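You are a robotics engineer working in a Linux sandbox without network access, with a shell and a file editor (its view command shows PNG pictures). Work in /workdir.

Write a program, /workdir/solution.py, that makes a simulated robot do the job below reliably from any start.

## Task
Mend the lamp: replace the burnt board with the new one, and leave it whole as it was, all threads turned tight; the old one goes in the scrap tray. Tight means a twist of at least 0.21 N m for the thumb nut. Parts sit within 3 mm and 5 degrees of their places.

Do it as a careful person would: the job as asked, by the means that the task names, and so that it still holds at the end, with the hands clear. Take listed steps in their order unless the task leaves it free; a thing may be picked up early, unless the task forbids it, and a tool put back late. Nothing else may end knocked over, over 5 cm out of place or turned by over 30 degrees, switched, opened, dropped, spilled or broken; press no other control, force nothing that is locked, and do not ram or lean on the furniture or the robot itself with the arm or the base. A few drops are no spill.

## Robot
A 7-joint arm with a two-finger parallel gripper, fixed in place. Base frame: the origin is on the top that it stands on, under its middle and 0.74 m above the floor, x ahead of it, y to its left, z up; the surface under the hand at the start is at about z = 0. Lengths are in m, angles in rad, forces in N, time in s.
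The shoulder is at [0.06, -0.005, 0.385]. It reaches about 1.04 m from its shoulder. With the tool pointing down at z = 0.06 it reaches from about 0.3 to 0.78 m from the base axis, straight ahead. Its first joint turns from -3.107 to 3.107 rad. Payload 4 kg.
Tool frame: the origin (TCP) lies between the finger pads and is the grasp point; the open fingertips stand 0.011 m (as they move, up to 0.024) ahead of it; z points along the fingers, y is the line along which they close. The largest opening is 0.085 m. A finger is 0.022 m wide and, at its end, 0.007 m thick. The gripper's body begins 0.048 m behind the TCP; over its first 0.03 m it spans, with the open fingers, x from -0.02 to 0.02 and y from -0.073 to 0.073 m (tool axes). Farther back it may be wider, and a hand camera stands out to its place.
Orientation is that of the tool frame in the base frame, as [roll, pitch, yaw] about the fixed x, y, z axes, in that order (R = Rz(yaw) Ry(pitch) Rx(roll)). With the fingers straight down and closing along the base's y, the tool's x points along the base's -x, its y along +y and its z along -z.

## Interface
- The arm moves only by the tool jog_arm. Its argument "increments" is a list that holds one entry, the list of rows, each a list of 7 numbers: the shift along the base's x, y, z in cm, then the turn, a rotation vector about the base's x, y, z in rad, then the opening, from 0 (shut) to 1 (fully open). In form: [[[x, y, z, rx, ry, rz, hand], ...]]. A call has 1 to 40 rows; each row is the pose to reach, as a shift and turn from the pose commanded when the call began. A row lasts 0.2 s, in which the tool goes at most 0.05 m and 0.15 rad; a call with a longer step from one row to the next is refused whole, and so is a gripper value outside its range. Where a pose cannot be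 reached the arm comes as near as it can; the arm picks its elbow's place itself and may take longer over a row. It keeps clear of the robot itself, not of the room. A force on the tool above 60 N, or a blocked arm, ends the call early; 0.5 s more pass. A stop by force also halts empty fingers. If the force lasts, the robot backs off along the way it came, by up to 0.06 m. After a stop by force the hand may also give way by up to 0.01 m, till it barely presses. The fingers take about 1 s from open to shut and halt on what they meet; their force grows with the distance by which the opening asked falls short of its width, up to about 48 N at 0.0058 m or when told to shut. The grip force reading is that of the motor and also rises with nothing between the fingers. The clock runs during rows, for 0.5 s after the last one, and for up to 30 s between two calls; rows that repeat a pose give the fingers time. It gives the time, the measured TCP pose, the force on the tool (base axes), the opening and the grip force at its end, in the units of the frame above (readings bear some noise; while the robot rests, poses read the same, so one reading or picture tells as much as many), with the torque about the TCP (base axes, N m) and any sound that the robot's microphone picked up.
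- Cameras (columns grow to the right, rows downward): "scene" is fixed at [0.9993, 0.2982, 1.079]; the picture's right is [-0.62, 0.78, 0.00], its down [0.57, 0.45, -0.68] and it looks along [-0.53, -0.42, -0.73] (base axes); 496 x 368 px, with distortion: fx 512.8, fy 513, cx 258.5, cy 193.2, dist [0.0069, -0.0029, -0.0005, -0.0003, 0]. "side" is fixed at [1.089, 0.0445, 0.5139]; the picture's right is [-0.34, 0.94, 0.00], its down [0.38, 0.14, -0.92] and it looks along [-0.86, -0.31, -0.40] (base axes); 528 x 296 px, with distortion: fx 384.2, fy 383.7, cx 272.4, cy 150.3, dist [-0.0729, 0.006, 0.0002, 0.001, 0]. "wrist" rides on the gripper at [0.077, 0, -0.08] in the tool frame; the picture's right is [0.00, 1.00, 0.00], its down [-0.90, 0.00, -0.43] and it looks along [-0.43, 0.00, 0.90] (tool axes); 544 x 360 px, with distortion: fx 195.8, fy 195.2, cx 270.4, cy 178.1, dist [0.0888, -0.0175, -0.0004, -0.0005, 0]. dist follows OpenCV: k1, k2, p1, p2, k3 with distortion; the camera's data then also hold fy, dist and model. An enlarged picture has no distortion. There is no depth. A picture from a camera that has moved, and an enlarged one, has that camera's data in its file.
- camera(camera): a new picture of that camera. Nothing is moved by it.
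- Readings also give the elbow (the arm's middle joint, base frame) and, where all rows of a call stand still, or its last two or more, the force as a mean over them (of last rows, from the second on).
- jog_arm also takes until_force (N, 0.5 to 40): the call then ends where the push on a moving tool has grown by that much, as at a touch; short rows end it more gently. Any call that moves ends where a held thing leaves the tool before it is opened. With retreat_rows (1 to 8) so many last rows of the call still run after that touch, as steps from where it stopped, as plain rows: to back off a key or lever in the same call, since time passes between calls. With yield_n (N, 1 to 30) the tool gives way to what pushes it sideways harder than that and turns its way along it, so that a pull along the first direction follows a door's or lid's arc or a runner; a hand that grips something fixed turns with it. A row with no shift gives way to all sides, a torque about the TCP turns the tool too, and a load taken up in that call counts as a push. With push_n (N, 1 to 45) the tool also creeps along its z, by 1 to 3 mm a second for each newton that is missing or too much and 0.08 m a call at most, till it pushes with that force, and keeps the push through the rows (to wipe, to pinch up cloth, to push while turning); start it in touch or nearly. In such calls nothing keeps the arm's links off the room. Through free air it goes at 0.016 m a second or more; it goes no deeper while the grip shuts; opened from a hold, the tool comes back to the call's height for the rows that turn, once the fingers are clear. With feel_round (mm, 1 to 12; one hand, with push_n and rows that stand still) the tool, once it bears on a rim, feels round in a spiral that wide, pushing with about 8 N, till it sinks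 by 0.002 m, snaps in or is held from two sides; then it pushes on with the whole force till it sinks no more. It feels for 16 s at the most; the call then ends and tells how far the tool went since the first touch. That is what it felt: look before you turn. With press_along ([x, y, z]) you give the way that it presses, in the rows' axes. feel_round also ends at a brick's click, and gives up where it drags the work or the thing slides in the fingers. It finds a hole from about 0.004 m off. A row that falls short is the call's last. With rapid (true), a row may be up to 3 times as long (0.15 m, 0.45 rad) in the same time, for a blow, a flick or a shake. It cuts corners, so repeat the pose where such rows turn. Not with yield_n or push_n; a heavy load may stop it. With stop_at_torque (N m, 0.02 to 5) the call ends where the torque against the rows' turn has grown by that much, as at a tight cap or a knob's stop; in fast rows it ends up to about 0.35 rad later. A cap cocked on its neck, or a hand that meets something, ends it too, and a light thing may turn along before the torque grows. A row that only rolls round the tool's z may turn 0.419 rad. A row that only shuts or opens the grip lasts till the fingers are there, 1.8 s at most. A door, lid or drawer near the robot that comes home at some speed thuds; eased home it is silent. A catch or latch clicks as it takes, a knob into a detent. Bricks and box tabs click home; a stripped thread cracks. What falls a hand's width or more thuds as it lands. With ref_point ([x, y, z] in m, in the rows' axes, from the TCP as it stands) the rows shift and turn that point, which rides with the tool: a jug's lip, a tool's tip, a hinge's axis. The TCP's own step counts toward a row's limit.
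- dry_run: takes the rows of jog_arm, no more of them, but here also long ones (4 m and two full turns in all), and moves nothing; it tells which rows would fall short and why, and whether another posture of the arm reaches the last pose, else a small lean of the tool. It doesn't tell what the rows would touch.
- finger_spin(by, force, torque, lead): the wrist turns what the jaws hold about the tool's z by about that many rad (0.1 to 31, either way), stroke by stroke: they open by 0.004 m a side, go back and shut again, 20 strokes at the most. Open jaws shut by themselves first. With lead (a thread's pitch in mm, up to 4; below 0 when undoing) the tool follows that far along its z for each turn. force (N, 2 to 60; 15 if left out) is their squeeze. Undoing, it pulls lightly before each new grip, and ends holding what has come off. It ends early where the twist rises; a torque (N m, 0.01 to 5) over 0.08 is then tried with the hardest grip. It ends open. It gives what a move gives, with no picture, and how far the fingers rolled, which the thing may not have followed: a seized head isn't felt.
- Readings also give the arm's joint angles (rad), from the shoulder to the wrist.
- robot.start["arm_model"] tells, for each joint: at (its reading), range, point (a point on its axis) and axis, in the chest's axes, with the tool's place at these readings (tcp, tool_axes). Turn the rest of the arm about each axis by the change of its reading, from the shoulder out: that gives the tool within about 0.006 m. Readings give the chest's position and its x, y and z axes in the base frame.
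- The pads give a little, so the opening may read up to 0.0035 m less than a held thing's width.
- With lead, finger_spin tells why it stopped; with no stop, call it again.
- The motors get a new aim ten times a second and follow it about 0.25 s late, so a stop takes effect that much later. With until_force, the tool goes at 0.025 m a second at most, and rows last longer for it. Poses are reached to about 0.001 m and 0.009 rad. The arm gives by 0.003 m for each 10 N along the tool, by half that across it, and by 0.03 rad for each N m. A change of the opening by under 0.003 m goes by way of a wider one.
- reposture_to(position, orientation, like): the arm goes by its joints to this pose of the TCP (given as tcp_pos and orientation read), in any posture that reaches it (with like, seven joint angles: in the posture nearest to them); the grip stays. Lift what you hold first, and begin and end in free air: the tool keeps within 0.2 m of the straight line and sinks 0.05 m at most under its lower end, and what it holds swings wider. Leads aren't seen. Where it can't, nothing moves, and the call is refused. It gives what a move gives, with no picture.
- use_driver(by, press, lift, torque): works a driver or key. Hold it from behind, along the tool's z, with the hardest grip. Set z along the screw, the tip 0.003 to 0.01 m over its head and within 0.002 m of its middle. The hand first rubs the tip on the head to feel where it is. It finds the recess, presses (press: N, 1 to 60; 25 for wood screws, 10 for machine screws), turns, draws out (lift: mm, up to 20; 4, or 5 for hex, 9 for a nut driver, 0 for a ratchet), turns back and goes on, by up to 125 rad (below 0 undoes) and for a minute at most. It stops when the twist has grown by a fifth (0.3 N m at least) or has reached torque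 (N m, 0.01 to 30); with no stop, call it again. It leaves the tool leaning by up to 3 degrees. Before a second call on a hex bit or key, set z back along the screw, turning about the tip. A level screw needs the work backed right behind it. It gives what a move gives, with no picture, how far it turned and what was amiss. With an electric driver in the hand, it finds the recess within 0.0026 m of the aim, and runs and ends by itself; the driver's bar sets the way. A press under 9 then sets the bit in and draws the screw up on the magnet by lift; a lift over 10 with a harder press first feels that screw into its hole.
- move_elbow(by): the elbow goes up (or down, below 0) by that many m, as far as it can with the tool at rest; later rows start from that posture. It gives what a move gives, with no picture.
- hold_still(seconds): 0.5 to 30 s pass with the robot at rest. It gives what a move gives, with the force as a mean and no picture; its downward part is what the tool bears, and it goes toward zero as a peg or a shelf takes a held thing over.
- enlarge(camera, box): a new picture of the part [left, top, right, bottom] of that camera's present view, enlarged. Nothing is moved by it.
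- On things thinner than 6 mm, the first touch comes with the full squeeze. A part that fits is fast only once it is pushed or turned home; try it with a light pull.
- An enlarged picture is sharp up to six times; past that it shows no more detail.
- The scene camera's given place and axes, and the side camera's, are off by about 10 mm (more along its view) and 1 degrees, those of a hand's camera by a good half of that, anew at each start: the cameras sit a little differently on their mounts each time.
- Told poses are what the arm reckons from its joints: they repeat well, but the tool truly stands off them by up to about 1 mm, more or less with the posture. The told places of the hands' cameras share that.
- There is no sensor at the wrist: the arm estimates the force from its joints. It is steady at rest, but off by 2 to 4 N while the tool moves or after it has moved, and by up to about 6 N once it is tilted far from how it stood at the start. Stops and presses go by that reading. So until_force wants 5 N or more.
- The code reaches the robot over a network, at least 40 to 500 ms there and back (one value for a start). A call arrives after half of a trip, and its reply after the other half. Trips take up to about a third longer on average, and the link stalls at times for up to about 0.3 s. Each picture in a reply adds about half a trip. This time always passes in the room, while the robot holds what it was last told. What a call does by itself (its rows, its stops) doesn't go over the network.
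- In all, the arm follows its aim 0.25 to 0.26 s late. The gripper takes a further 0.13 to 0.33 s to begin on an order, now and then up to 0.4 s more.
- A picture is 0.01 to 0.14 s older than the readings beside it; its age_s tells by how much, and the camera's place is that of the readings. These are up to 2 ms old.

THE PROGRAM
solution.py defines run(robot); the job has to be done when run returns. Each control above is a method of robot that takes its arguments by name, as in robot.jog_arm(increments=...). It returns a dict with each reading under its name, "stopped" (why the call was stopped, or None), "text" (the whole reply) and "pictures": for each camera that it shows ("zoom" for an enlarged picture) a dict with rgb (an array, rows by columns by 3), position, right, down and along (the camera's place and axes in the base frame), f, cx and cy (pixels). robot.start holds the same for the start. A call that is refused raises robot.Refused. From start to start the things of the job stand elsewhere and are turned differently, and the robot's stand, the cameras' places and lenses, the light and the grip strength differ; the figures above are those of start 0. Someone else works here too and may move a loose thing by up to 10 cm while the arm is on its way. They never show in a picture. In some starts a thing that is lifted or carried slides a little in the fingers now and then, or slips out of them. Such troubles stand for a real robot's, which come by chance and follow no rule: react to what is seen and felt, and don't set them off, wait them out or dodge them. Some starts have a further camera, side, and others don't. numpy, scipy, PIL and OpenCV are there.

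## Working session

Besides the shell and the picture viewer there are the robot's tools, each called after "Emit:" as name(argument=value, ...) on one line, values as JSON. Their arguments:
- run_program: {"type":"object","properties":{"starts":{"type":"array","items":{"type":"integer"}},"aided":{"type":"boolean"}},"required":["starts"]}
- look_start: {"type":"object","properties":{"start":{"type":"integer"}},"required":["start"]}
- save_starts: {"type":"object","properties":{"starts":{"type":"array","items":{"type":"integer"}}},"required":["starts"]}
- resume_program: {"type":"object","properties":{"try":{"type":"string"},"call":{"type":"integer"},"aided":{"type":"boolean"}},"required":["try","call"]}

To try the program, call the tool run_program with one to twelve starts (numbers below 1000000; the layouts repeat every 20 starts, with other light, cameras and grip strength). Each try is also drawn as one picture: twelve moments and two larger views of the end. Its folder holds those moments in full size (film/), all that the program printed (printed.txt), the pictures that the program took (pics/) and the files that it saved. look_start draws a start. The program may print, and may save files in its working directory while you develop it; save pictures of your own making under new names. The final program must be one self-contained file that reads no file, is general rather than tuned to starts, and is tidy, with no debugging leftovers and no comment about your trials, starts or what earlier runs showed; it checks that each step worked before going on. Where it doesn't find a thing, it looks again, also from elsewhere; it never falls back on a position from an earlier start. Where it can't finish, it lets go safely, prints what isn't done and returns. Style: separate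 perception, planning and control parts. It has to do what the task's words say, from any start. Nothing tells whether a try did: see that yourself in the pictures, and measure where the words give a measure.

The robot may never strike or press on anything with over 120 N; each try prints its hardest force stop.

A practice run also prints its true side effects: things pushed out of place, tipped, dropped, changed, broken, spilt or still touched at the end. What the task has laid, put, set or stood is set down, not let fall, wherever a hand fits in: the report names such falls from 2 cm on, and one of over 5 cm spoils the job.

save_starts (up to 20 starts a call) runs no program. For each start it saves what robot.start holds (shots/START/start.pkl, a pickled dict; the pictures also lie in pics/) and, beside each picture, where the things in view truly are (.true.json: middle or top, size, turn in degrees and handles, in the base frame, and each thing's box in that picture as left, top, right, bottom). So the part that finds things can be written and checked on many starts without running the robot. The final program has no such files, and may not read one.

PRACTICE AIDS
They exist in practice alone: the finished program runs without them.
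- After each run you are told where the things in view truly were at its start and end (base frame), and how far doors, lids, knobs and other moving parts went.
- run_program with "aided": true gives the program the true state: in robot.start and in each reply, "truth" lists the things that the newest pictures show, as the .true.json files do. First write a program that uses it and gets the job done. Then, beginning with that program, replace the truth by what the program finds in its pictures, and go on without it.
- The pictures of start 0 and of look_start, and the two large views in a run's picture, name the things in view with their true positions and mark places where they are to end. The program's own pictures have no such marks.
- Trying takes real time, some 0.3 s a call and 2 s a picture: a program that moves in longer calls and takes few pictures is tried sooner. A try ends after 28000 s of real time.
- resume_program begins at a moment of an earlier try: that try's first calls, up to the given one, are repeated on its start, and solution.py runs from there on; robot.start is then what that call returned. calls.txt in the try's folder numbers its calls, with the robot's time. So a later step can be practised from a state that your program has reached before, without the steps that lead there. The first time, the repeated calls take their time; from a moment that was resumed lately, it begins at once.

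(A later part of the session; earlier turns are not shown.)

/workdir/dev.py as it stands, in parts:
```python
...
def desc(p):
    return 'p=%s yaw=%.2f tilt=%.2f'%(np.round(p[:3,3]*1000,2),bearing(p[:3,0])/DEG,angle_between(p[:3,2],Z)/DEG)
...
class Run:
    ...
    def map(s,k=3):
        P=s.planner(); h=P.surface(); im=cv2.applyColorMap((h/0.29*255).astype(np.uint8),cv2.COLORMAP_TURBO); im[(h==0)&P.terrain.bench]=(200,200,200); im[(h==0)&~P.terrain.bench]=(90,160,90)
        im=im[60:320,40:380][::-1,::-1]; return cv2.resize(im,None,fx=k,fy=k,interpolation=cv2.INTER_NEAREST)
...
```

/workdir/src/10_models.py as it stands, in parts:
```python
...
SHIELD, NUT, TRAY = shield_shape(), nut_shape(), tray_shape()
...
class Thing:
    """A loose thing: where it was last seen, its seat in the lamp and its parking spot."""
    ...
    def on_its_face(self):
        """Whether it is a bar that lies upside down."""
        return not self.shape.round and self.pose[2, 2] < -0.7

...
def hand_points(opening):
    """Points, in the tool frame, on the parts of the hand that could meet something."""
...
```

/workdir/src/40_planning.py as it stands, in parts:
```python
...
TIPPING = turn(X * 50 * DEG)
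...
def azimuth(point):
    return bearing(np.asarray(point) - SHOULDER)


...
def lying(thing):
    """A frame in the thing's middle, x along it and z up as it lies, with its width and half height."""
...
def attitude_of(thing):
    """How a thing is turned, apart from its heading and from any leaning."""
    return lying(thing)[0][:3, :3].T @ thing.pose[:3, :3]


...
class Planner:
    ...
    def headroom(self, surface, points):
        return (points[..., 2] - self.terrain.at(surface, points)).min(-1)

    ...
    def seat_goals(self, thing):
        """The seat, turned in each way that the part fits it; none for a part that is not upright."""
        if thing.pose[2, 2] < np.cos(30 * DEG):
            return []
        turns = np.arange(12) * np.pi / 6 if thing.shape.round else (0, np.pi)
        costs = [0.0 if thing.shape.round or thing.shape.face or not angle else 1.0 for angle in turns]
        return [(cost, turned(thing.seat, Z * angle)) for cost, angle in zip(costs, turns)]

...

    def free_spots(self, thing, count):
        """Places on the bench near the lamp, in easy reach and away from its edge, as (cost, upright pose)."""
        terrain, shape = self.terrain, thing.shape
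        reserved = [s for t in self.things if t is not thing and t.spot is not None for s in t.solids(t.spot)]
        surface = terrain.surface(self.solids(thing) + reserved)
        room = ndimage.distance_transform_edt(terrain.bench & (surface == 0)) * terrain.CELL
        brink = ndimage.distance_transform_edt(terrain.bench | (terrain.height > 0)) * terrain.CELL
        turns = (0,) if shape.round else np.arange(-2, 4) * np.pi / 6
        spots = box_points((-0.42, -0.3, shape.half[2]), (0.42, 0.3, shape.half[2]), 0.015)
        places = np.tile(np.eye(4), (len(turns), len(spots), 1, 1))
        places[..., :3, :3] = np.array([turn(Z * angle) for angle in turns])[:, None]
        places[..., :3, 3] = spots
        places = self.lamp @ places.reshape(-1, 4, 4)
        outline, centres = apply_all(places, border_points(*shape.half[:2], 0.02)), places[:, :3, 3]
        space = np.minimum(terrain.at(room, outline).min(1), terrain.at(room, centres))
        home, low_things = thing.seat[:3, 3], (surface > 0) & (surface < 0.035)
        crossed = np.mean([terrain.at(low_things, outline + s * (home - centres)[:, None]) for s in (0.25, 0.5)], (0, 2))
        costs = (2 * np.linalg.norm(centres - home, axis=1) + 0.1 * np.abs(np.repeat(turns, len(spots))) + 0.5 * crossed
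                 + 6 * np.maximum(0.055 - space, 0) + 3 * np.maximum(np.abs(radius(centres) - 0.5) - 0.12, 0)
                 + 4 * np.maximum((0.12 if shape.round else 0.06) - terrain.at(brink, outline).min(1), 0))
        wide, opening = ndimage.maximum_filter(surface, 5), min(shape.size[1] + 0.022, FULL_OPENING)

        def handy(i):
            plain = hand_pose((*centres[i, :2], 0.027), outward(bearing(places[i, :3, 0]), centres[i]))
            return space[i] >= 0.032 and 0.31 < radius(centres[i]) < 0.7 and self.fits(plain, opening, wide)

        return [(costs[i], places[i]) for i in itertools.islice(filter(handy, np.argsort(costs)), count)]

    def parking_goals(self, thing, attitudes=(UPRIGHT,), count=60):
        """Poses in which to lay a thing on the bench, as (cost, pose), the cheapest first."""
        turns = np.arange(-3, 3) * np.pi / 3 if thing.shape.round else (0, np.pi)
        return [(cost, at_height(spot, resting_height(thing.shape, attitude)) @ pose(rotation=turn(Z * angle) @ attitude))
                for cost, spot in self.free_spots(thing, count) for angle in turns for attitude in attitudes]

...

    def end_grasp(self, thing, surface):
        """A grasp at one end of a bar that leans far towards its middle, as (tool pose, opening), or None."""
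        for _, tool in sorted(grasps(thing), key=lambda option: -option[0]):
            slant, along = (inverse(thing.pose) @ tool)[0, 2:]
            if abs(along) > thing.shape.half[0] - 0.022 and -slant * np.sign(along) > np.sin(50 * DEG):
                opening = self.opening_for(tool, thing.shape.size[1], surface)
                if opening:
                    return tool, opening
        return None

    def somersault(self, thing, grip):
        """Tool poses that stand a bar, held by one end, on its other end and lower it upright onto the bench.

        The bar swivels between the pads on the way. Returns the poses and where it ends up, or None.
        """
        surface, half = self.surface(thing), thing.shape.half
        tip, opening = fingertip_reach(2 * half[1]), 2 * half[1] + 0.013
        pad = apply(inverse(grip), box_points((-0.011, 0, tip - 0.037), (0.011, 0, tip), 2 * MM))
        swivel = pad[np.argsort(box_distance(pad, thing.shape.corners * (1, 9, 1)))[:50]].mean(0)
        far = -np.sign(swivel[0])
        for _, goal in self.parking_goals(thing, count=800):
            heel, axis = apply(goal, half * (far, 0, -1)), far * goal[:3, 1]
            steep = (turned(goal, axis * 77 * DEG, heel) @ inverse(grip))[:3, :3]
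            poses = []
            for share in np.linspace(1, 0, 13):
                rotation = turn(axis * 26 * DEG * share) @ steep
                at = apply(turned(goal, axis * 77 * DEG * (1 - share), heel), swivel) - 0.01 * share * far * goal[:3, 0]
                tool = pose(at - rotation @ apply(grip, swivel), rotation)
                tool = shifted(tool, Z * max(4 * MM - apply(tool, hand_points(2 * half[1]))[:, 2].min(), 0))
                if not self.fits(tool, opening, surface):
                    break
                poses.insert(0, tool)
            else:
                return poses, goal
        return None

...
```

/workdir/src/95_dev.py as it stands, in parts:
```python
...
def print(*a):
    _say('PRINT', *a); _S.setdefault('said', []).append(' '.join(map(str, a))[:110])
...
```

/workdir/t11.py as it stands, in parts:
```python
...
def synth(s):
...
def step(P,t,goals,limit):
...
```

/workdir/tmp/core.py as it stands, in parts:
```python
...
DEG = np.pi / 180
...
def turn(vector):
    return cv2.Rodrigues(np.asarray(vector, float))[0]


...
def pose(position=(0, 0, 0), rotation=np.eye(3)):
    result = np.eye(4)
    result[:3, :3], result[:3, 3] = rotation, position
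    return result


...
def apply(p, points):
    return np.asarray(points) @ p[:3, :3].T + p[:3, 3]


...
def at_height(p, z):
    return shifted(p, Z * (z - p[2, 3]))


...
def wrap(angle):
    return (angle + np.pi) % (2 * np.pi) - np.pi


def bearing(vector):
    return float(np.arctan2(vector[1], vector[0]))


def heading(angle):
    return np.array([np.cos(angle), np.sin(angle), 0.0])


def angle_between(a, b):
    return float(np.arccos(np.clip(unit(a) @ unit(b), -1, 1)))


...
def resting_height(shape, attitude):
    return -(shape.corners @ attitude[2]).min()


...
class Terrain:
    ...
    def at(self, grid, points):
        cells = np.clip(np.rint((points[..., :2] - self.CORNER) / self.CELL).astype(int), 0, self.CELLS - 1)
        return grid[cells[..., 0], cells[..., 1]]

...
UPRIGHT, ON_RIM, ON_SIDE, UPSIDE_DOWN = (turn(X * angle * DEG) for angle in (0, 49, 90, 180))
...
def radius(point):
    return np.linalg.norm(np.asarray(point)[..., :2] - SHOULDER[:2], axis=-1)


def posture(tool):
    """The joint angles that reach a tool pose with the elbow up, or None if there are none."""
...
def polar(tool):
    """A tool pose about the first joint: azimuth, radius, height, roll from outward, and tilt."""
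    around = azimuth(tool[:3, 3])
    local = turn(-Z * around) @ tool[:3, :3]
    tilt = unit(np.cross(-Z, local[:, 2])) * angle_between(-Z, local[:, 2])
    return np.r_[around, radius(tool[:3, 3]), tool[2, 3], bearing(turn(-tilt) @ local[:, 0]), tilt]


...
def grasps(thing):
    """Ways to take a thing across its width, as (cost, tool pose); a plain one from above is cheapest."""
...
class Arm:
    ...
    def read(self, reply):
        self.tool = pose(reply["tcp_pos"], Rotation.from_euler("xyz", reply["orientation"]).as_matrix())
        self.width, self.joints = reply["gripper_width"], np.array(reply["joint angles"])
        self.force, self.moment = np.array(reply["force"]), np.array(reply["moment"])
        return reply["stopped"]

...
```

```bash
cd /workdir && cat src/95_dev.py src/96_dev_scen.py build.py dev.py t9.py t10.py t11.py
```

```text
import pickle, time, traceback, os
np.set_printoptions(precision=4, suppress=True, linewidth=200)
_CFG = dict(drop=0.0, scenario=None)
#CFG
_S = dict(n=0, t=0.0, truth=None, log=[], job=None, seen={}, armed=None)
def _d(p):
    return 'None' if p is None else '(%.1f %.1f %.1f y%.1f t%.1f)' % (*(p[:3, 3] * 1000), bearing(p[:3, 0]) / DEG, angle_between(p[:3, 2], Z) / DEG)
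_print = print
_LOG = []
def _say(*a):
    _LOG.append('[%d %.0fs] ' % (_S['n'], _S['t']) + ' '.join(map(str, a)))
def print(*a):
    _say('PRINT', *a); _S.setdefault('said', []).append(' '.join(map(str, a))[:110])
class _Proxy:
    def __init__(s, r):
        s._r = r; s.start = r.start; s.Refused = r.Refused
        s.rng = np.random.default_rng(int(r.start['pictures']['wrist']['rgb'].sum()) % 100000 + _CFG.get('seed', 0))
        _S['rng'] = s.rng
    def __getattr__(s, name):
        f = getattr(s._r, name)
        def call(**k):
            man = _S['job'].man
            if name == 'jog_arm' and man.held and _S['armed'] is not None and not ({'push_n'} & set(k)):
                rows = k['increments'][0]
                if _S['armed'] < len(rows):
                    i = _S['armed']; _S['armed'] = None
                    rows = [list(r) for r in (rows + rows[-1:] * 5)[:min(i + 5, 40)]]
                    for r in rows[i:]: r[6] = min((man.arm.width + 0.02) / FULL_OPENING, 1.0)
                    _S['n'] += 2; f(increments=[rows]); r = f(increments=[[[0] * 7] * 2])
                    r = dict(r, stopped='the held thing left the tool (injected)'); _say('INJECTED DROP', man.held.name, r['tcp_pos'])
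                    return r
                _S['armed'] -= len(rows)
            _S['n'] += 1
            r = f(**k); _S['t'] = r.get('t', _S['t'])
            if r.get('truth'): _S['truth'] = r['truth']
            extra = [l[:160] for l in r['text'].split('\n') if any(w in l for w in ('sound', 'heard', 'out of reach', 'fell short', 'microphone'))]
            if r.get('stopped') or extra: _say('   ', name, {a: b for a, b in k.items() if a != 'increments'}, (r.get('stopped') or '')[:60], extra, 'z%.1f' % (r['tcp_pos'][2] * 1000), 'F', r['force'], 'Mz', r['moment'][2], 'w', r['gripper_width'])
            return r
        return call
def _true(shape, p):
    names = {NEW_BOARD: 'board', BURNT_BOARD: 'burnt board', REFLECTOR: 'reflector', WINDOW: 'lamp window', SHIELD: 'amber shield', NUT: 'thumb nut', TRAY: '-'}
    c = [t for t in _S['truth'] or [] if t['name'] == names[shape]]
    if not c or p is None: return ''
    t = min(c, key=lambda t: np.linalg.norm(t['centre'] - p[:3, 3]))
    return 'err %s yaw %.1f true tilt %s' % (np.round((p[:3, 3] - t['centre']) * 1000, 1), (bearing(p[:3, 0]) / DEG - t['yaw'] + 90) % 180 - 90, t.get('tilt'))
def _name(shape): return [k for k, v in globals().items() if v is shape][0]
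def _wrapf(name):
    f = globals()[name]
    def g(shape, *a, **k):
        r = f(shape, *a, **k)
        _say('  ', name, _name(shape), _d(r.pose), 'q%.2f' % r.quality, _true(shape, r.pose), 'from ' + _d(a[0]))
        _S['log'].append((_S['n'], name, _name(shape), a[0], r.pose, r.quality, _S['job'].man.arm.width, _S['truth']))
        return r
    globals()[name] = g
_wrapf('find_in_hand')
_cf = Scout.confirm
def _confirm(self, thing, view):
    g = thing.pose; r = _cf(self, thing, view)
    _say('   confirm', _name(thing.shape), _d(r.pose), 'q%.2f' % r.quality, _true(thing.shape, r.pose), 'from ' + _d(g) if distance(g, r.pose) > 0.004 else '')
    _S['log'].append((_S['n'], 'confirm', _name(thing.shape), g, r.pose, r.quality, self.arm.width, _S['truth']))
    return r
Scout.confirm = _confirm
def _wrapm(cls, name, after=None, quiet=False):
    f = getattr(cls, name)
    def g(self, *a, **k):
        if not quiet: _say(name, *[x.name if isinstance(x, Thing) else _d(x) if isinstance(x, np.ndarray) and x.shape == (4, 4) else x.round(3) if isinstance(x, np.ndarray) else round(x, 3) if isinstance(x, float) else '' for x in a], k or '', 'q', _S['job'].man.arm.joints.round(1))
        r = f(self, *a, **k)
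        if after: _say('   ->', after(self, r, *a))
        return r
    setattr(cls, name, g)
def _sight(s, r, thing, views, allowed):
    _S['log'].append((_S['n'], 'sightings', _name(thing.shape), dict(views=len(views), found=[tuple(x) for x in r], things=[(x.name, x.pose, x.lost) for x in s.plan.things], name=thing.name), r[0].pose if r else None, r[0].quality if r else 0, 0.085, _S['truth']))
    return ['%s q%.2f' % (_d(x.pose), x.quality) for x in r[:3]], _true(thing.shape, r[0].pose if r else np.eye(4))
def _arm_drop(s, r, *a):
    if _S['rng'].random() < _CFG['drop']: _S['armed'] = int(_S['rng'].integers(0, 22))
    return 'armed %s' % _S['armed']
for _n in ('hunt', 'study'): _wrapm(Scout, _n)
_wrapm(Scout, 'sightings', _sight, True)
for _n in ('insert', 'recover', 'nudge', 'unscrew', 'tighten', 'run_down', 'turn_over'): _wrapm(Workman, _n)
_wrapm(Workman, 'take', _arm_drop)
_wrapm(Workman, 'let_go', lambda s, r, p: (_S.update(armed=None), 'let go at ' + _d(p), 'tool ' + _d(s.arm.tool))[1:], True)
_wrapm(Workman, 'strain', lambda s, r, n, w: 'strain %.2f of %.2f' % (r, w), True)
_wrapm(Arm, 'reposture')
_wrapm(Workman, 'check_grip', lambda s, r: 'grip x%.1f y%.1f z%.1f pitch %.1f w%.4f' % (*(s.grip[:3, 3] * 1000), np.degrees(np.arctan2(s.grip[0, 2], -s.grip[2, 2])), s.arm.width), True)
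_wrapm(LampJob, 'survey_lamp', lambda s, r, h: r and (_d(r[0]), round(r[2], 2)), True)
_wrapm(LampJob, 'find_lamp', lambda s, r: (_d(s.plan.lamp), _true(SHIELD, s.covers[0].pose), (s.man.cameras.mount_error[:3, 3] * 1000).round(1), (Rotation.from_matrix(s.man.cameras.mount_error[:3, :3]).as_rotvec() / DEG).round(2), s.man.cameras.tone))
_wrapm(LampJob, 'find_the_rest', lambda s, r: [(t.name[:8], _d(inverse(s.plan.lamp) @ (t.pose if t.spot is None else t.spot))) for t in s.plan.things if t is not s.burnt])
_init = LampJob.__init__
def _init2(self, robot): _init(self, robot); _S['job'] = self
LampJob.__init__ = _init2
def _dump():
    j = _S['job']; t = j.plan.terrain
    pickle.dump(dict(log=_S['log'], err=j.man.cameras.mount_error, tone=j.man.cameras.tone, lamp=j.plan.lamp, height=t.height.astype(np.float16), bench=t.bench, things=[(x.name, x.pose, x.seat, x.spot) for x in j.plan.things]), open('state.pkl', 'wb'))
_run = run
def run(robot):
    t0 = time.time()
    try: (globals()[_CFG['scenario']] if _CFG['scenario'] else _run)(_Proxy(robot))
    except Exception: _say(traceback.format_exc()); _print(traceback.format_exc()[-250:])
    _dump(); _say('end; real %.0f s' % (time.time() - t0)); open('log.txt', 'w').write('\n'.join(_LOG) + '\n'); _print(len(_S.get('said', [])), 'lines; last:', ' | '.join(_S.get('said', [])[-1:]))


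_TCP={0: [0.4282, -0.1676, 0.3978], 1: [0.0746, 0.4537, 0.3041], 2: [0.1865, 0.4204, 0.3094], 3: [0.4938, -0.0028, 0.3362], 4: [0.4461, -0.0022, 0.3753], 5: [0.4484, 0.0998, 0.3821], 6: [0.4566, 0.2083, 0.3209], 7: [0.1803, -0.423, 0.3891], 8: [0.4521, 0.1232, 0.3726], 9: [0.5297, -0.1213, 0.3724], 10: [0.511, 0.1856, 0.3365], 11: [0.2559, 0.3815, 0.401], 12: [0.2357, -0.4509, 0.3422], 13: [0.2056, -0.4112, 0.3966], 14: [0.5271, 0.2609, 0.3393], 15: [0.2757, 0.3678, 0.3405], 16: [-0.0974, 0.4606, 0.3051], 17: [0.4214, 0.1845, 0.3983], 18: [0.4496, 0.1712, 0.3143], 19: [0.475, -0.0073, 0.4012]}
def _which(robot): return min(_TCP,key=lambda s:np.linalg.norm(np.subtract(_TCP[s],robot.start['tcp_pos'])))
def _begin(robot):
    job=LampJob(robot); job.find_lamp(); job.find_the_rest(); return job,job.man,job.plan
def _nuts(robot):
    job,man,plan=_begin(robot); a,b=job.nuts
    job.take_off(a); job.screw_on(a); job.fasten(b); job.fasten(a); job.fasten(b); job.inspect(); job.withdraw()
def _put(job,thing,atts):
    man,plan=job.man,job.plan
    man.locate(thing); goals=plan.parking_goals(thing,atts); man.take(thing,*plan.taking(thing,goals)); man.lay(goals); thing.lost=True
def _upright(job,thing):
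    job.man.bring(thing,lambda:job.plan.parking_goals(thing),lambda:thing.pose[2,2]>.99 and thing.pose[2,3]<.02)
def _nutflip(robot):
    job,man,plan=_begin(robot); a,b=job.nuts
    job.take_off(a); side=[ON_SIDE @ turn(Z * spin) for spin in np.arange(4) * np.pi / 2]
    _put(job,a,side); _put(job,a,[UPSIDE_DOWN]); job.fit(a); job.withdraw()
def _barflip(robot):
    job,man,plan=_begin(robot); b=job.new
    for t in plan.things: t.spot=None
    for k in range(2):
        man.locate(b); b.pose=b.pose@pose(rotation=UPSIDE_DOWN) if b.pose[2,2]>0 else b.pose
        if k==0:
            real=man.confirm; fake=pose(rotation=UPSIDE_DOWN)
            def conf(thing,view):
                thing.pose=thing.pose@fake; r=real(thing,view); thing.pose=thing.pose@fake; return Sighting(r.pose@fake,r.quality)
            man.confirm=conf; man.check_grip=lambda:True
            g=plan.end_grasp(b,plan.surface(b))
            if not g: man.advance(b,[],0.4); man.locate(b); g=plan.end_grasp(b,plan.surface(b))
            man.turn_over(b,*g); del man.confirm, man.check_grip
        else: _upright(job,b)
    job.withdraw()
def _far(robot):
    job,man,plan=_begin(robot); b=job.new
    man.bring(b,lambda:plan.parking_goals(b),lambda:b.handled and .33<radius(b.pose[:3,3])<.68); job.withdraw()
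def mixed(robot):
    {6:_nuts,1:_nutflip,12:_nutflip,19:_barflip,8:_barflip}.get(_which(robot),_far)(robot)
import glob,sys
dev='--dev' in sys.argv
src=''.join(open(f).read() for f in sorted(glob.glob('/workdir/src/*.py')) if dev or 'dev' not in f)
cfg=[a[2:] for a in sys.argv[1:] if a.startswith('--') and '=' in a]
src=src.replace('#CFG','_CFG.update(%s)'%', '.join(cfg))
out=[a for a in sys.argv[1:] if not a.startswith('--')]
open(out[0] if out else '/workdir/solution.py','w').write(src.rstrip()+'\n')
import subprocess,json,pickle,glob,os,time
subprocess.run(['python3','/workdir/build.py','/workdir/tmp/core.py'])
import sys; sys.path.insert(0,'/workdir/tmp')
from core import *
from mont import mont
np.set_printoptions(precision=4,suppress=True,linewidth=180)
MOUNT=pose((0.077,0,-0.08),Rotation.from_matrix(np.array([[0,1,0],[-0.9021,0,-0.4315],[-0.4315,0,0.9021]]).T).as_matrix())
def loadpic(path):
    d=json.load(open(path[:-4]+'.json')); d['rgb']=cv2.imread(path)[:,:,::-1].copy(); return d
def load(path,err=np.eye(4),opening=None):
    v=View(loadpic(path))
    if 'wrist' in path or opening is not None:
        v.pose=v.told@err; v.tool=v.told@inverse(MOUNT)
        if opening is not None: v=v.without([apply(v.tool,s) for s in finger_solids(opening)])
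    return v
def draw(v,things,k=2,shade=True):
    im=v.rgb[:,:,::-1].copy()
    if shade: im=im*(0.6+0.4*v.open[:,:,None])+np.array([40,0,40])*(1-v.open[:,:,None])
    im=cv2.resize(np.clip(im,0,255).astype(np.uint8),None,fx=k,fy=k,interpolation=cv2.INTER_CUBIC)
    for sh,pl in things:
        idx,px,n,o=visible_wires(sh,pl,v)
        for p,oo in zip(px,o): cv2.circle(im,tuple(int(round(c)) for c in ((p+0.5)*k-0.5)*8),8,(0,255,0) if oo else (255,255,0),-1,cv2.LINE_AA,3)
    return im
def desc(p):
    return 'p=%s yaw=%.2f tilt=%.2f'%(np.round(p[:3,3]*1000,2),bearing(p[:3,0])/DEG,angle_between(p[:3,2],Z)/DEG)
def twist(p): return np.r_[p[:3,3]*1000,Rotation.from_matrix(p[:3,:3]).as_rotvec()/DEG].round(2)
import core
class Run:
    def __init__(s,name):
        s.dir=f'/workdir/runs/{name}'; s.st=pickle.load(open(s.dir+'/state.pkl','rb')); s.log=s.st['log']; s.lamp=s.st['lamp']
    def path(s,n):
        if not hasattr(s,'pm'):
            calls=[int(l.split()[0]) for l in open(s.dir+'/calls.txt') if l.split()[-1] in ('camera','enlarge')]
            fs=sorted((f for f in glob.glob(s.dir+'/pics/*.png') if not os.path.basename(f).startswith('000_')),key=lambda f:int(os.path.basename(f).split('_')[0]))
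            if len(calls)!=len(fs): print('picture count differs',len(calls),len(fs))
            s.pm=dict(zip(calls[-len(fs):],fs))
        return s.pm[max(k for k in s.pm if k<=n)]
    def view(s,n,w=0.085):
        p=s.path(n); v=View(loadpic(p),s.st['tone'] if ('wrist' in p or 'zoom' in p) else None)
        if 'wrist' in p or 'zoom' in p:
            v.pose=v.told@s.st['err']; v.tool=v.told@inverse(WRIST_MOUNT); v=v.without([apply(v.tool,x) for x in finger_solids(w)])
        return v
    def entry(s,n): return [e for e in s.log if e[0]==n][-1]
    def show(s,n,k=1):
        e=s.entry(n); v=s.view(n,e[6]); return draw(v,[(getattr(core,e[2]),e[4])] if e[4] is not None else [],k)
    def planner(s):
        P=Planner(); P.lamp=s.lamp; P.terrain.height=s.st['height'].astype(np.float32); P.terrain.bench=s.st['bench']
        sh={'shield':SHIELD,'window':WINDOW,'reflector':REFLECTOR,'burnt board':BURNT_BOARD,'new board':NEW_BOARD,'scrap tray':TRAY}
        for n,p,seat,spot in s.st['things']:
            t=Thing(n,sh.get(n,NUT),p); t.seat=seat; t.spot=spot; P.things.append(t)
        return P
    def map(s,k=3):
        P=s.planner(); h=P.surface(); im=cv2.applyColorMap((h/0.29*255).astype(np.uint8),cv2.COLORMAP_TURBO); im[(h==0)&P.terrain.bench]=(200,200,200); im[(h==0)&~P.terrain.bench]=(90,160,90)
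        im=im[60:320,40:380][::-1,::-1]; return cv2.resize(im,None,fx=k,fy=k,interpolation=cv2.INTER_NEAREST)
def true_pose(e):
    names={'NEW_BOARD':'board','BURNT_BOARD':'burnt board','REFLECTOR':'reflector','WINDOW':'lamp window','SHIELD':'amber shield','NUT':'thumb nut'}
    c=[t for t in e[7] or [] if t['name']==names.get(e[2])]
    if not c or e[4] is None: return None
    return min(c,key=lambda t:np.linalg.norm(t['centre']-e[4][:3,3]))
from dev import *
# usage: t9.py run:call run:call ...
ims=[];cache={}
for a in sys.argv[1:]:
    r,n=a.split(':'); n=int(n)
    R=cache.setdefault(r,None) or Run(r); cache[r]=R
    try: im=R.show(n)
    except IndexError: im=draw(R.view(n),[],1)
    cv2.putText(im,a,(5,20),0,0.6,(0,255,255),1); ims.append(im)
c=4 if len(ims)>9 else 3 if len(ims)>4 else 2
mont(ims,'tmp/m.png',c,(476,320) if c==4 else (620,410))
from dev import *
def tm(name,f):
    t=time.time(); r=f(); print('%-28s %.1fs'%(name,time.time()-t),end=' '); return r
def dt(g): return None if not g else (desc(g[0]),'lean %.0f'%(180-angle_between(g[0][:3,2],Z)/DEG),round(g[1],3))
R=Run('014_start6'); P=R.planner()
T={t.name:t for t in P.things}
for t in P.things: t.spot=None
nut=T['first thumb nut']; sp=P.free_spots(nut,1)[0][1]
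for nm,att in (('upright',UPRIGHT),('side',ON_SIDE),('down',UPSIDE_DOWN),('rim',ON_RIM)):
  for yaw in (0,2.0,4.0):
    nut.pose=at_height(sp,resting_height(NUT,att))@pose(rotation=turn(Z*yaw)@att)
    t=time.time()
    g=P.seat_goals(nut); r=g and P.taking(nut,g,0.4); k=-1
    if not r:
        for k,g in enumerate(P.staging_goals(nut)):
            r=P.taking(nut,g)
            if r: break
    goal=r and P.laying(nut,inverse(r[0])@nut.pose,g,P.surface(nut))[1]
    print(nm,yaw,'stage',k,dt(r),'->',r and desc(goal),r and 'lean %.0f'%(180-angle_between((goal@inverse(nut.pose)@r[0])[:3,2],Z)/DEG),'%.1fs'%(time.time()-t))
nut.pose=nut.seat
for name in ('new board','shield'):
  b=T[name]; sp=P.free_spots(b,1)[0][1]
  for yaw in (0,0.8,1.6,2.4):
    b.pose=sp@pose(rotation=turn(Z*yaw)@UPSIDE_DOWN); t=time.time()
    r=P.end_grasp(b,P.surface(b)); s=r and P.somersault(b,inverse(r[0])@b.pose)
    print(name,yaw,dt(r),s and (desc(s[0][0]),desc(s[0][-1]),desc(s[1])),'%.1fs'%(time.time()-t))
  b.pose=at_height(sp,b.shape.half[1])@pose(rotation=ON_SIDE)
  for k,g in enumerate(P.staging_goals(b)):
    r=P.taking(b,g)
    if r: break
  print(name,'side: stage',k,dt(r)); b.pose=b.seat
R=Run('014_start3'); P=R.planner(); T={t.name:t for t in P.things}; b=T['new board']; print(desc(b.pose))
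r=tm('take3',lambda:P.taking(b,P.parking_goals(b))); print(dt(r))
r=tm('nudge3',lambda:P.nudge(b)); print(r and [desc(x) for x in r])
from dev import *
def synth(s):
    d={}
    for f in glob.glob(f'shots/{s}/pics/*.true.json'):
        t=json.load(open(f))
        for x in (t['things'] if isinstance(t,dict) else t): d[x['name']]=x
    l=d['reflector']; P=Planner(); L=flat_pose(*l['centre'][:2],0,l['yaw']*DEG); P.lamp=L; T=P.terrain
    loc=apply(inverse(L),T.points); T.height[loc[...,1]<0.49]=0; T.bench=(loc[...,1]<0.49)&(loc[...,1]>-0.237)
    T.block(apply(L@flat_pose(.101,.34,0,10*DEG),box_corners((-.21,-.1,0),(.21,.1,0))),0.29); T.block(apply(L,box_corners((.24,-.177,0),(.32,-.097,0))),0.29); T.bench&=T.height==0
    th={}
    for n,sh,x in (('shield',SHIELD,0),('window',WINDOW,0),('reflector',REFLECTOR,0),('n1',NUT,STUD_X),('n2',NUT,-STUD_X),('burnt',BURNT_BOARD,0),('new',NEW_BOARD,0)):
        t=Thing(n,sh,L@pose((x,0,SEAT_HEIGHT[sh]))); t.seat=t.pose; th[n]=t
    b=d['board']; th['new'].pose=flat_pose(*b['centre'],b['yaw']*DEG); th['tray']=Thing('tray',TRAY,L@pose((.38,.053,.015)))
    P.things=list(th.values())
    for n in ('shield','window','reflector','n1','n2'): th[n].spot=P.free_spots(th[n],1)[0][1]
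    for n in ('shield','window','reflector','n1','n2'): th[n].pose=th[n].spot; th[n].spot=None
    return P,th
def lean(t): return 180-angle_between(t[:3,2],Z)/DEG
def step(P,t,goals,limit):
    for k,g in enumerate(itertools.chain([goals],P.staging_goals(t))):
        r=g and P.taking(t,g,limit if k==0 else np.inf)
        if r:
            goal=P.laying(t,inverse(r[0])@t.pose,g,P.surface(t))[1]; l2=lean(goal@inverse(t.pose)@r[0]); off=(inverse(t.pose)@r[0])[0,3]; t.pose=goal
            return k==0,'%s(l%.0f x%.0f->l%.0f)'%('go' if k==0 else 'park',lean(r[0]),off*1000,l2)
    r=P.nudge(t)
    if r: t.pose=r[2]; return False,'push(l%.0f %s)'%(lean(r[0]),((r[1]-r[0])[:2,3]*1000).round())
    return True,'STUCK'
if __name__=='__main__':
  for s in range(20):
    t0=time.time(); P,th=synth(s); out=[]
    for t,g,lim in ((th['burnt'],lambda:P.tray_goals(th['burnt'],th['tray']),np.inf),(th['new'],lambda:P.seat_goals(th['new']),0.4)):
        for k in range(5):
            done,txt=step(P,t,g(),lim); out.append(txt)
            if done: break
        out.append('|')
    print(s,' '.join(out),'%.0fs'%(time.time()-t0))
```

```bash
cd /workdir && cp -r src bak/src_$(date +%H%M) && python3 - <<'E'
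import re
p='src/40_planning.py'; s=open(p).read()
s=s.replace('''    def free_spots(self, thing, count):''','''    def free_spots(self, thing, count, step=0.015):''')
s=s.replace('''(0.42, 0.3, shape.half[2]), 0.015)''','''(0.42, 0.3, shape.half[2]), step)''')
old=s[s.index('    def parking_goals('):s.index('    def end_grasp(')]
new='''    def parking_goals(self, thing, attitudes=(UPRIGHT,), widely=False):
        """Poses in which to lay a thing on the bench, as (cost, pose), the cheapest first."""
        spots = self.free_spots(thing, 60 if thing.shape.round else 400, 0.035) if widely else self.free_spots(thing, 60)
        turns = np.arange(-3, 3) * np.pi / 3 if thing.shape.round else (0, np.pi)
        return [(cost, at_height(spot, resting_height(thing.shape, attitude)) @ pose(rotation=turn(Z * angle) @ attitude))
                for cost, spot in spots for angle in turns for attitude in attitudes]

    def staging_goals(self, thing):
        """Lists of goals for a thing that no grasp takes straight to its goal: upright, nearer upright, or as it lies."""
        yield self.parking_goals(thing)
        yield self.parking_goals(thing, widely=True)
        if thing.shape.round and thing.pose[2, 2] < -0.7:
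            yield self.parking_goals(thing, [ON_SIDE @ turn(Z * spin) for spin in np.arange(4) * np.pi / 2], widely=True)
        if not thing.shape.round and lying(thing)[1] < thing.shape.size[1]:
            yield self.parking_goals(thing, [TIPPING, TIPPING.T])
        if thing.pose[2, 2] < 0.7:
            surface, goals = self.surface(thing), self.parking_goals(thing, [attitude_of(thing)], widely=True)
            handy = (goal for goal in goals if self.easy_to_right(Thing(thing.name, thing.shape, goal[1]), surface))
            yield list(itertools.islice(handy, 24))

    def easy_to_right(self, thing, surface):
        """Whether an overturned thing lies so that the hand can lean over it as righting it takes."""
        if thing.shape.round:
            return thing.pose[:3, 2] @ heading(azimuth(thing.pose[:3, 3])) > -0.1
        return not thing.on_its_face() or self.end_grasp(thing, surface) is not None

'''
s=s.replace(old,new)
s=s.replace("self.parking_goals(thing, count=800)","self.parking_goals(thing, widely=True)")
open(p,'w').write(s)
p='src/96_dev_scen.py'; s=open(p).read()
s=s.replace("goals=plan.parking_goals(thing,atts);","goals=plan.parking_goals(thing,atts,True);")
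open(p,'w').write(s)
E
cat t12.py; cat > t13.py <<'E'
from t11 import *
# nut righting feasibility on synthetic layouts
rng=np.random.default_rng(0)
for s in map(int,sys.argv[1:]):
    P,th=synth(s); n=th['n1']; home=n.pose; out=[]; t0=time.time()
    for att in (ON_SIDE,UPSIDE_DOWN,ON_RIM):
        for _ in range(200):
            p=P.lamp@pose((rng.uniform(-.25,.25),rng.uniform(-.18,.18),resting_height(NUT,att)),turn(Z*rng.uniform(-3,3))@att)
            if P.headroom(P.surface(n),apply(p,NUT.corners))>-.0005: break
        n.pose=p; txt=[]
        for k in range(6):
            done,t=step(P,n,P.seat_goals(n),0.4); txt.append(t+'t%.0f'%(angle_between(n.pose[:3,2],Z)/DEG))
            if done: break
        out.append(' '.join(txt))
    print(s,' | '.join(out),'%.0fs'%(time.time()-t0),flush=True)
E
(timeout 560 python3 t13.py 0 1 2 3 4 5 6 7 8 9 > tmp/a.txt 2>&1 &) ; sleep 3; timeout 550 python3 t13.py 10 11 12 13 14 15 16 17 18 19 > tmp/b.txt 2>&1; cat tmp/a.txt tmp/b.txt | cut -c1-330
```

```text
from t11 import *
for s in map(int,sys.argv[1:]):
  out=[]
  for name in ('new','shield'):
    P,th=synth(s); b=th[name]
    for k in ('window','reflector','burnt','new'):
        if name=='shield': th[k].pose=th[k].seat if k!='burnt' else th['tray'].pose
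    sp=P.free_spots(b,1)[0][1]; b.pose=sp@pose(rotation=turn(Z*0.7)@UPSIDE_DOWN); t=time.time()
    r=P.end_grasp(b,P.surface(b)); txt=name
    if not r:
        txt+=' '+step(P,b,[],0.4)[1]; r=P.end_grasp(b,P.surface(b))
    m=r and P.somersault(b,inverse(r[0])@b.pose)
    out.append(txt+' end %s som %s %.0fs'%(r and round(lean(r[0])),m and (round(lean(m[0][0])),round(lean(m[0][-1])),round(polar(m[0][0])[3],1)),time.time()-t))
  print(s,out)
P,th=synth(19); b=th['new']; b.pose=P.free_spots(b,1)[0][1]@pose(rotation=turn(Z*.7)@UPSIDE_DOWN); r=P.end_grasp(b,P.surface(b))
if r:
  grip=inverse(r[0])@b.pose; half=b.shape.half; surface=P.surface(b)
  pads = Z * (fingertip_reach(2 * half[1]) - 0.01); swivel = apply(inverse(grip), pads); far = -np.sign(swivel[0]); print(swivel)
  for _,goal in P.parking_goals(b)[:4]:
    heel, axis = apply(goal, half * (far, 0, -1)), far * goal[:3, 1]
    steep = (turned(goal, axis * 77 * DEG, heel) @ inverse(grip))[:3, :3]
    for share in (0,0.5,1):
        rotation = turn(axis * 24 * DEG * share) @ steep
        position = apply(turned(goal, axis * 77 * DEG * (1 - share), heel), swivel) - rotation @ pads
        t=pose(position + share * (6 * MM * Z - 0.01 * far * goal[:3, 0]), rotation); print(desc(t),polar(t)[3].round(1),P.headroom(surface,apply(t,hand_points(0.049))).round(3),posture(t) is not None)
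0 park(l10 x-0->l10)t90 park(l0 x0->l0)t90 park(l0 x0->l0)t90 park(l0 x0->l0)t90 park(l0 x0->l0)t90 park(l0 x0->l0)t90 | park(l10 x-3->l10)t180 park(l52 x-0->l38)t90 park(l0 x0->l0)t90 park(l30 x0->l60)t0 go(l0 x0->l0)t0 | park(l11 x0->l30)t90 park(l30 x-0->l60)t0 go(l0 x0->l0)t0 5s
1 park(l10 x-0->l10)t90 park(l0 x0->l0)t90 park(l0 x0->l0)t90 park(l0 x0->l0)t90 park(l0 x0->l0)t90 park(l0 x0->l0)t90 | park(l30 x-9->l60)t90 park(l0 x-12->l0)t90 park(l0 x-12->l0)t90 park(l0 x-12->l0)t90 park(l0 x-12->l0)t90 park(l0 x-12->l0)t90 | STUCKt49 4s
2 push(l45 [40. 36.])t90 park(l20 x0->l20)t90 park(l30 x0->l60)t0 go(l0 x0->l0)t0 | park(l0 x0->l0)t180 park(l30 x0->l60)t90 park(l30 x0->l60)t0 go(l0 x0->l0)t0 | STUCKt49 4s
3 park(l30 x0->l30)t90 park(l30 x0->l60)t0 go(l0 x0->l0)t0 | park(l30 x0->l60)t90 park(l0 x0->l0)t90 park(l0 x0->l0)t90 park(l0 x0->l0)t90 park(l0 x0->l0)t90 park(l0 x0->l0)t90 | STUCKt49 3s
4 push(l25 [55. 52.])t90 park(l20 x0->l20)t90 park(l0 x0->l0)t90 park(l0 x0->l0)t90 park(l0 x0->l0)t90 park(l0 x-0->l0)t90 | park(l10 x-3->l10)t180 park(l30 x9->l60)t90 park(l0 x12->l0)t90 park(l0 x12->l0)t90 park(l0 x12->l0)t90 park(l0 x12->l0)t90 | STUCKt49 4s
5 park(l10 x0->l10)t90 park(l0 x0->l0)t90 park(l0 x0->l0)t90 park(l0 x0->l0)t90 park(l0 x0->l0)t90 park(l0 x0->l0)t90 | park(l0 x0->l0)t180 park(l0 x0->l0)t180 park(l0 x0->l0)t180 park(l0 x0->l0)t180 park(l0 x0->l0)t180 park(l0 x0->l0)t180 | STUCKt49 4s
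6 park(l30 x0->l30)t90 park(l0 x0->l0)t90 park(l0 x0->l0)t90 park(l0 x0->l0)t90 park(l0 x0->l0)t90 park(l0 x0->l0)t90 | park(l60 x15->l30)t90 park(l30 x14->l60)t0 go(l0 x0->l0)t0 | STUCKt49 2s
7 park(l10 x0->l10)t90 park(l0 x0->l0)t90 park(l0 x0->l0)t90 park(l0 x0->l0)t90 park(l0 x0->l0)t90 park(l0 x0->l0)t90 | park(l52 x0->l38)t90 park(l30 x0->l60)t0 go(l0 x0->l0)t0 | STUCKt49 2s
8 push(l35 [ 10. -92.])t90 park(l0 x-0->l0)t90 park(l0 x0->l0)t90 park(l0 x-0->l0)t90 park(l0 x0->l0)t90 park(l0 x0->l0)t90 | park(l0 x0->l0)t180 park(l30 x-9->l60)t90 park(l30 x-14->l60)t0 go(l0 x0->l0)t0 | park(l51 x0->l10)t90 park(l0 x-0->l0)t90 park(l0 x-0->l0)t90 park(l0 x-0->l0)t90 park(l0 x-0->l0)t90 park(l0 x-0->l0)t90 4
9 park(l52 x0->l38)t0 go(l0 x0->l0)t0 | park(l30 x-9->l60)t90 park(l0 x-12->l0)t90 park(l0 x-12->l0)t90 park(l0 x-12->l0)t90 park(l0 x-12->l0)t90 park(l0 x-12->l0)t90 | STUCKt49 2s
10 park(l10 x-0->l10)t90 park(l30 x0->l60)t0 go(l0 x0->l0)t0 | park(l30 x-9->l60)t90 park(l0 x-12->l0)t90 park(l30 x-14->l60)t0 go(l0 x0->l0)t0 | park(l21 x0->l20)t90 park(l0 x0->l0)t90 park(l0 x0->l0)t90 park(l0 x0->l0)t90 park(l0 x0->l0)t90 park(l0 x0->l0)t90 3s
11 park(l0 x-0->l0)t90 park(l0 x0->l0)t90 park(l0 x0->l0)t90 park(l0 x0->l0)t90 park(l0 x0->l0)t90 park(l0 x0->l0)t90 | park(l30 x-9->l60)t90 park(l0 x-12->l0)t90 park(l0 x-12->l0)t90 park(l0 x-12->l0)t90 park(l0 x-12->l0)t90 park(l0 x-12->l0)t90 | STUCKt49 4s
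12 park(l0 x-0->l0)t90 park(l30 x0->l60)t0 go(l0 x0->l0)t0 | park(l0 x0->l0)t180 park(l30 x0->l60)t90 park(l30 x0->l60)t0 go(l0 x0->l0)t0 | STUCKt49 2s
13 park(l52 x0->l38)t0 go(l0 x0->l0)t0 | park(l0 x0->l0)t180 park(l30 x0->l60)t90 park(l0 x0->l0)t90 park(l0 x0->l0)t90 park(l0 x0->l0)t90 park(l0 x0->l0)t90 | park(l11 x0->l60)t0 go(l0 x0->l0)t0 3s
14 STUCKt90 | park(l0 x0->l0)t180 park(l30 x0->l60)t90 park(l0 x0->l0)t90 park(l0 x0->l0)t90 park(l0 x0->l0)t90 park(l0 x-0->l0)t90 | STUCKt49 3s
15 park(l0 x0->l0)t90 park(l0 x-0->l0)t90 park(l0 x-0->l0)t90 park(l0 x0->l0)t90 park(l0 x0->l0)t90 park(l0 x0->l0)t90 | park(l60 x0->l30)t90 park(l0 x-0->l0)t90 park(l0 x0->l0)t90 park(l0 x0->l0)t90 park(l0 x0->l0)t90 park(l0 x0->l0)t90 | STUCKt49 3s
16 park(l30 x0->l30)t90 park(l0 x0->l0)t90 park(l0 x0->l0)t90 park(l0 x0->l0)t90 park(l0 x0->l0)t90 park(l0 x0->l0)t90 | park(l0 x0->l0)t180 park(l30 x9->l60)t90 park(l30 x14->l60)t0 go(l0 x0->l0)t0 | park(l11 x0->l38)t0 go(l0 x0->l0)t0 4s
17 STUCKt90 | park(l30 x9->l60)t90 park(l30 x14->l60)t0 go(l0 x0->l0)t0 | STUCKt49 2s
18 park(l0 x0->l0)t90 park(l0 x0->l0)t90 park(l0 x0->l0)t90 park(l0 x0->l0)t90 park(l0 x0->l0)t90 park(l0 x0->l0)t90 | park(l30 x-0->l60)t90 park(l10 x0->l10)t90 park(l10 x0->l10)t90 park(l10 x0->l10)t90 park(l10 x-0->l10)t90 park(l10 x0->l10)t90 | park(l11 x0->l60)t0 go(l0 x0->l0)t0 3s
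19 push(l25 [13. 75.])t90 push(l25 [ 83. -14.])t90 park(l30 x0->l60)t0 go(l0 x0->l0)t0 | park(l30 x-9->l60)t90 park(l0 x-12->l0)t90 park(l0 x-12->l0)t90 park(l0 x-12->l0)t90 park(l0 x-12->l0)t90 park(l0 x-12->l0)t90 | park(l31 x-0->l10)t90 park(l30 x-0->l60)t0 go(l0 x0->l0)t0 3s
```

```bash
cd /workdir && cat > t14.py <<'E'
from t11 import *
P,th=synth(0); n=th['n1']; sp=P.free_spots(n,1)[0][1]; print(desc(sp), radius(sp[:3,3]))
for att,nm in ((ON_SIDE,'side'),(ON_RIM,'rim')):
  for rel in (0,1.2,3.14):
    c=sp[:3,3]; p=pose((c[0],c[1],resting_height(NUT,att)),turn(Z*(azimuth(c)+rel+np.pi/2))@att); n.pose=p
    print(nm,'top rel',wrap(bearing(p[:3,2])-azimuth(c)).round(2),'z',p[2,3].round(4)); surface=P.surface(n)
    for cost,tool in grasps(n):
        ln=np.degrees(np.arcsin(tool[2,0]))
        if nm=='side' and not(abs(ln+30)<1 or ln>50): continue
        if nm=='rim' and rel: continue
        pts=apply(tool,hand_points(0.04)); hr=pts[:,2]-P.terrain.at(surface,pts); i=hr.argmin()
        print('   lean %.0f dot %.2f roll %.1f head %.1f at %s posture %s'%(ln,tool[:3,2]@p[:3,2],polar(tool)[3],hr[i]*1000,hand_points(0.04)[i].round(3),posture(tool) is not None))
E
python3 t14.py | awk 'NR<40 || NR%3==0' | head -70
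```

```text
p=[ 335. -247.   10.] yaw=-180.00 tilt=0.00 0.3696403657611003Traceback (most recent call last):
  File "/workdir/t14.py", line 6, in <module>
    print(nm,'top rel',wrap(bearing(p[:3,2])-azimuth(c)).round(2),'z',p[2,3].round(4)); surface=P.surface(n)
                       ^^^^^^^^^^^^^^^^^^^^^^^^^^^^^^^^^^^^^^^
AttributeError: 'float' object has no attribute 'round'
```

```bash
cd /workdir && sed -i 's/wrap(bearing(p\[:3,2\])-azimuth(c)).round(2)/round(wrap(bearing(p[:3,2])-azimuth(c)),2)/' t14.py && python3 t14.py | head -70
```

```text
p=[ 335. -247.   10.] yaw=-180.00 tilt=0.00 0.3696403657611003
side top rel 0.0 z 0.0138
   lean -30 dot -0.50 roll 0.0 head 3.4 at [0.011 0.02  0.022] posture True
   lean 52 dot 0.79 roll -0.0 head -167.0 at [-0.033 -0.033 -0.2  ] posture False
   lean 60 dot 0.87 roll -0.0 head -366.2 at [-0.046  0.    -0.3  ] posture False
   lean -30 dot 0.50 roll 3.1 head 3.4 at [0.011 0.02  0.022] posture False
   lean 52 dot -0.79 roll 3.1 head -116.0 at [-0.046  0.    -0.3  ] posture False
   lean 60 dot -0.87 roll 3.1 head -203.1 at [-0.042 -0.018 -0.2  ] posture False
side top rel 1.2 z 0.0138
   lean -30 dot -0.50 roll 1.2 head -64.8 at [ 0.06 -0.03 -0.06] posture True
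   lean 52 dot 0.79 roll 1.2 head 3.1 at [-0.011  0.02   0.022] posture True
   lean 60 dot 0.87 roll 1.2 head 1.1 at [-0.065 -0.025 -0.128] posture True
   lean -30 dot 0.50 roll -1.9 head -2.3 at [ 0.105  0.03  -0.06 ] posture True
   lean 52 dot -0.79 roll -2.0 head -73.7 at [-0.042  0.018 -0.08 ] posture True
   lean 60 dot -0.87 roll -2.0 head -88.1 at [-0.042  0.018 -0.08 ] posture True
side top rel 3.14 z 0.0138
   lean -30 dot -0.50 roll 3.1 head -18.2 at [ 0.033  0.033 -0.3  ] posture False
   lean 52 dot 0.79 roll 3.1 head -116.0 at [-0.046  0.    -0.3  ] posture False
   lean 60 dot 0.87 roll 3.1 head -181.6 at [-0.018 -0.042 -0.2  ] posture False
   lean -30 dot 0.50 roll -0.0 head 3.4 at [0.011 0.02  0.022] posture True
   lean 52 dot -0.79 roll -0.0 head -167.0 at [-0.033 -0.033 -0.2  ] posture False
   lean 60 dot -0.87 roll -0.0 head -366.2 at [-0.046  0.    -0.3  ] posture False
rim top rel 0.0 z 0.0119
   lean 41 dot -0.00 roll 0.0 head -67.9 at [-0.042 -0.018 -0.3  ] posture False
   lean 31 dot -0.17 roll 0.0 head 1.9 at [-0.011  0.02   0.022] posture False
   lean 51 dot 0.17 roll -0.0 head -92.2 at [-0.018 -0.042 -0.3  ] posture False
   lean 21 dot -0.34 roll 0.0 head 4.4 at [-0.011  0.02   0.022] posture True
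   lean 61 dot 0.34 roll 0.0 head -373.4 at [-0.046  0.    -0.3  ] posture False
   lean 11 dot -0.50 roll -0.0 head 7.0 at [-0.011  0.02   0.022] posture True
   lean 71 dot 0.50 roll -0.0 head -426.3 at [-0.046  0.    -0.3  ] posture False
   lean 79 dot 0.62 roll -0.0 head -470.1 at [-0.046  0.    -0.3  ] posture False
   lean 86 dot 0.71 roll -0.0 head -508.9 at [-0.046  0.    -0.3  ] posture False
   lean 87 dot 0.79 roll -0.0 head -547.5 at [-0.046  0.    -0.3  ] posture False
   lean 79 dot 0.87 roll -0.0 head -590.5 at [-0.046  0.    -0.3  ] posture False
   lean -41 dot -0.00 roll 3.1 head -67.9 at [ 0.042  0.018 -0.3  ] posture False
   lean -51 dot 0.17 roll 3.1 head -92.2 at [ 0.018  0.042 -0.3  ] posture False
   lean -31 dot -0.17 roll 3.1 head 1.9 at [ 0.011 -0.02   0.022] posture False
   lean -61 dot 0.34 roll 3.1 head -373.4 at [ 0.046  0.    -0.3  ] posture False
   lean -21 dot -0.34 roll 3.1 head 4.4 at [ 0.011 -0.02   0.022] posture False
   lean -71 dot 0.50 roll 3.1 head -426.3 at [ 0.046  0.    -0.3  ] posture False
   lean -11 dot -0.50 roll 3.1 head 7.0 at [ 0.011 -0.028  0.022] posture False
   lean -3 dot -0.62 roll 3.1 head 9.1 at [ 0.011 -0.02   0.022] posture False
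   lean 4 dot -0.71 roll 3.1 head 9.3 at [-0.011 -0.02   0.022] posture False
   lean 11 dot -0.79 roll -3.1 head 8.3 at [-0.011 -0.02   0.022] posture False
   lean 19 dot -0.87 roll -3.1 head 7.1 at [-0.011 -0.02   0.022] posture False
rim top rel 1.2 z 0.0119
rim top rel 3.14 z 0.0119
```

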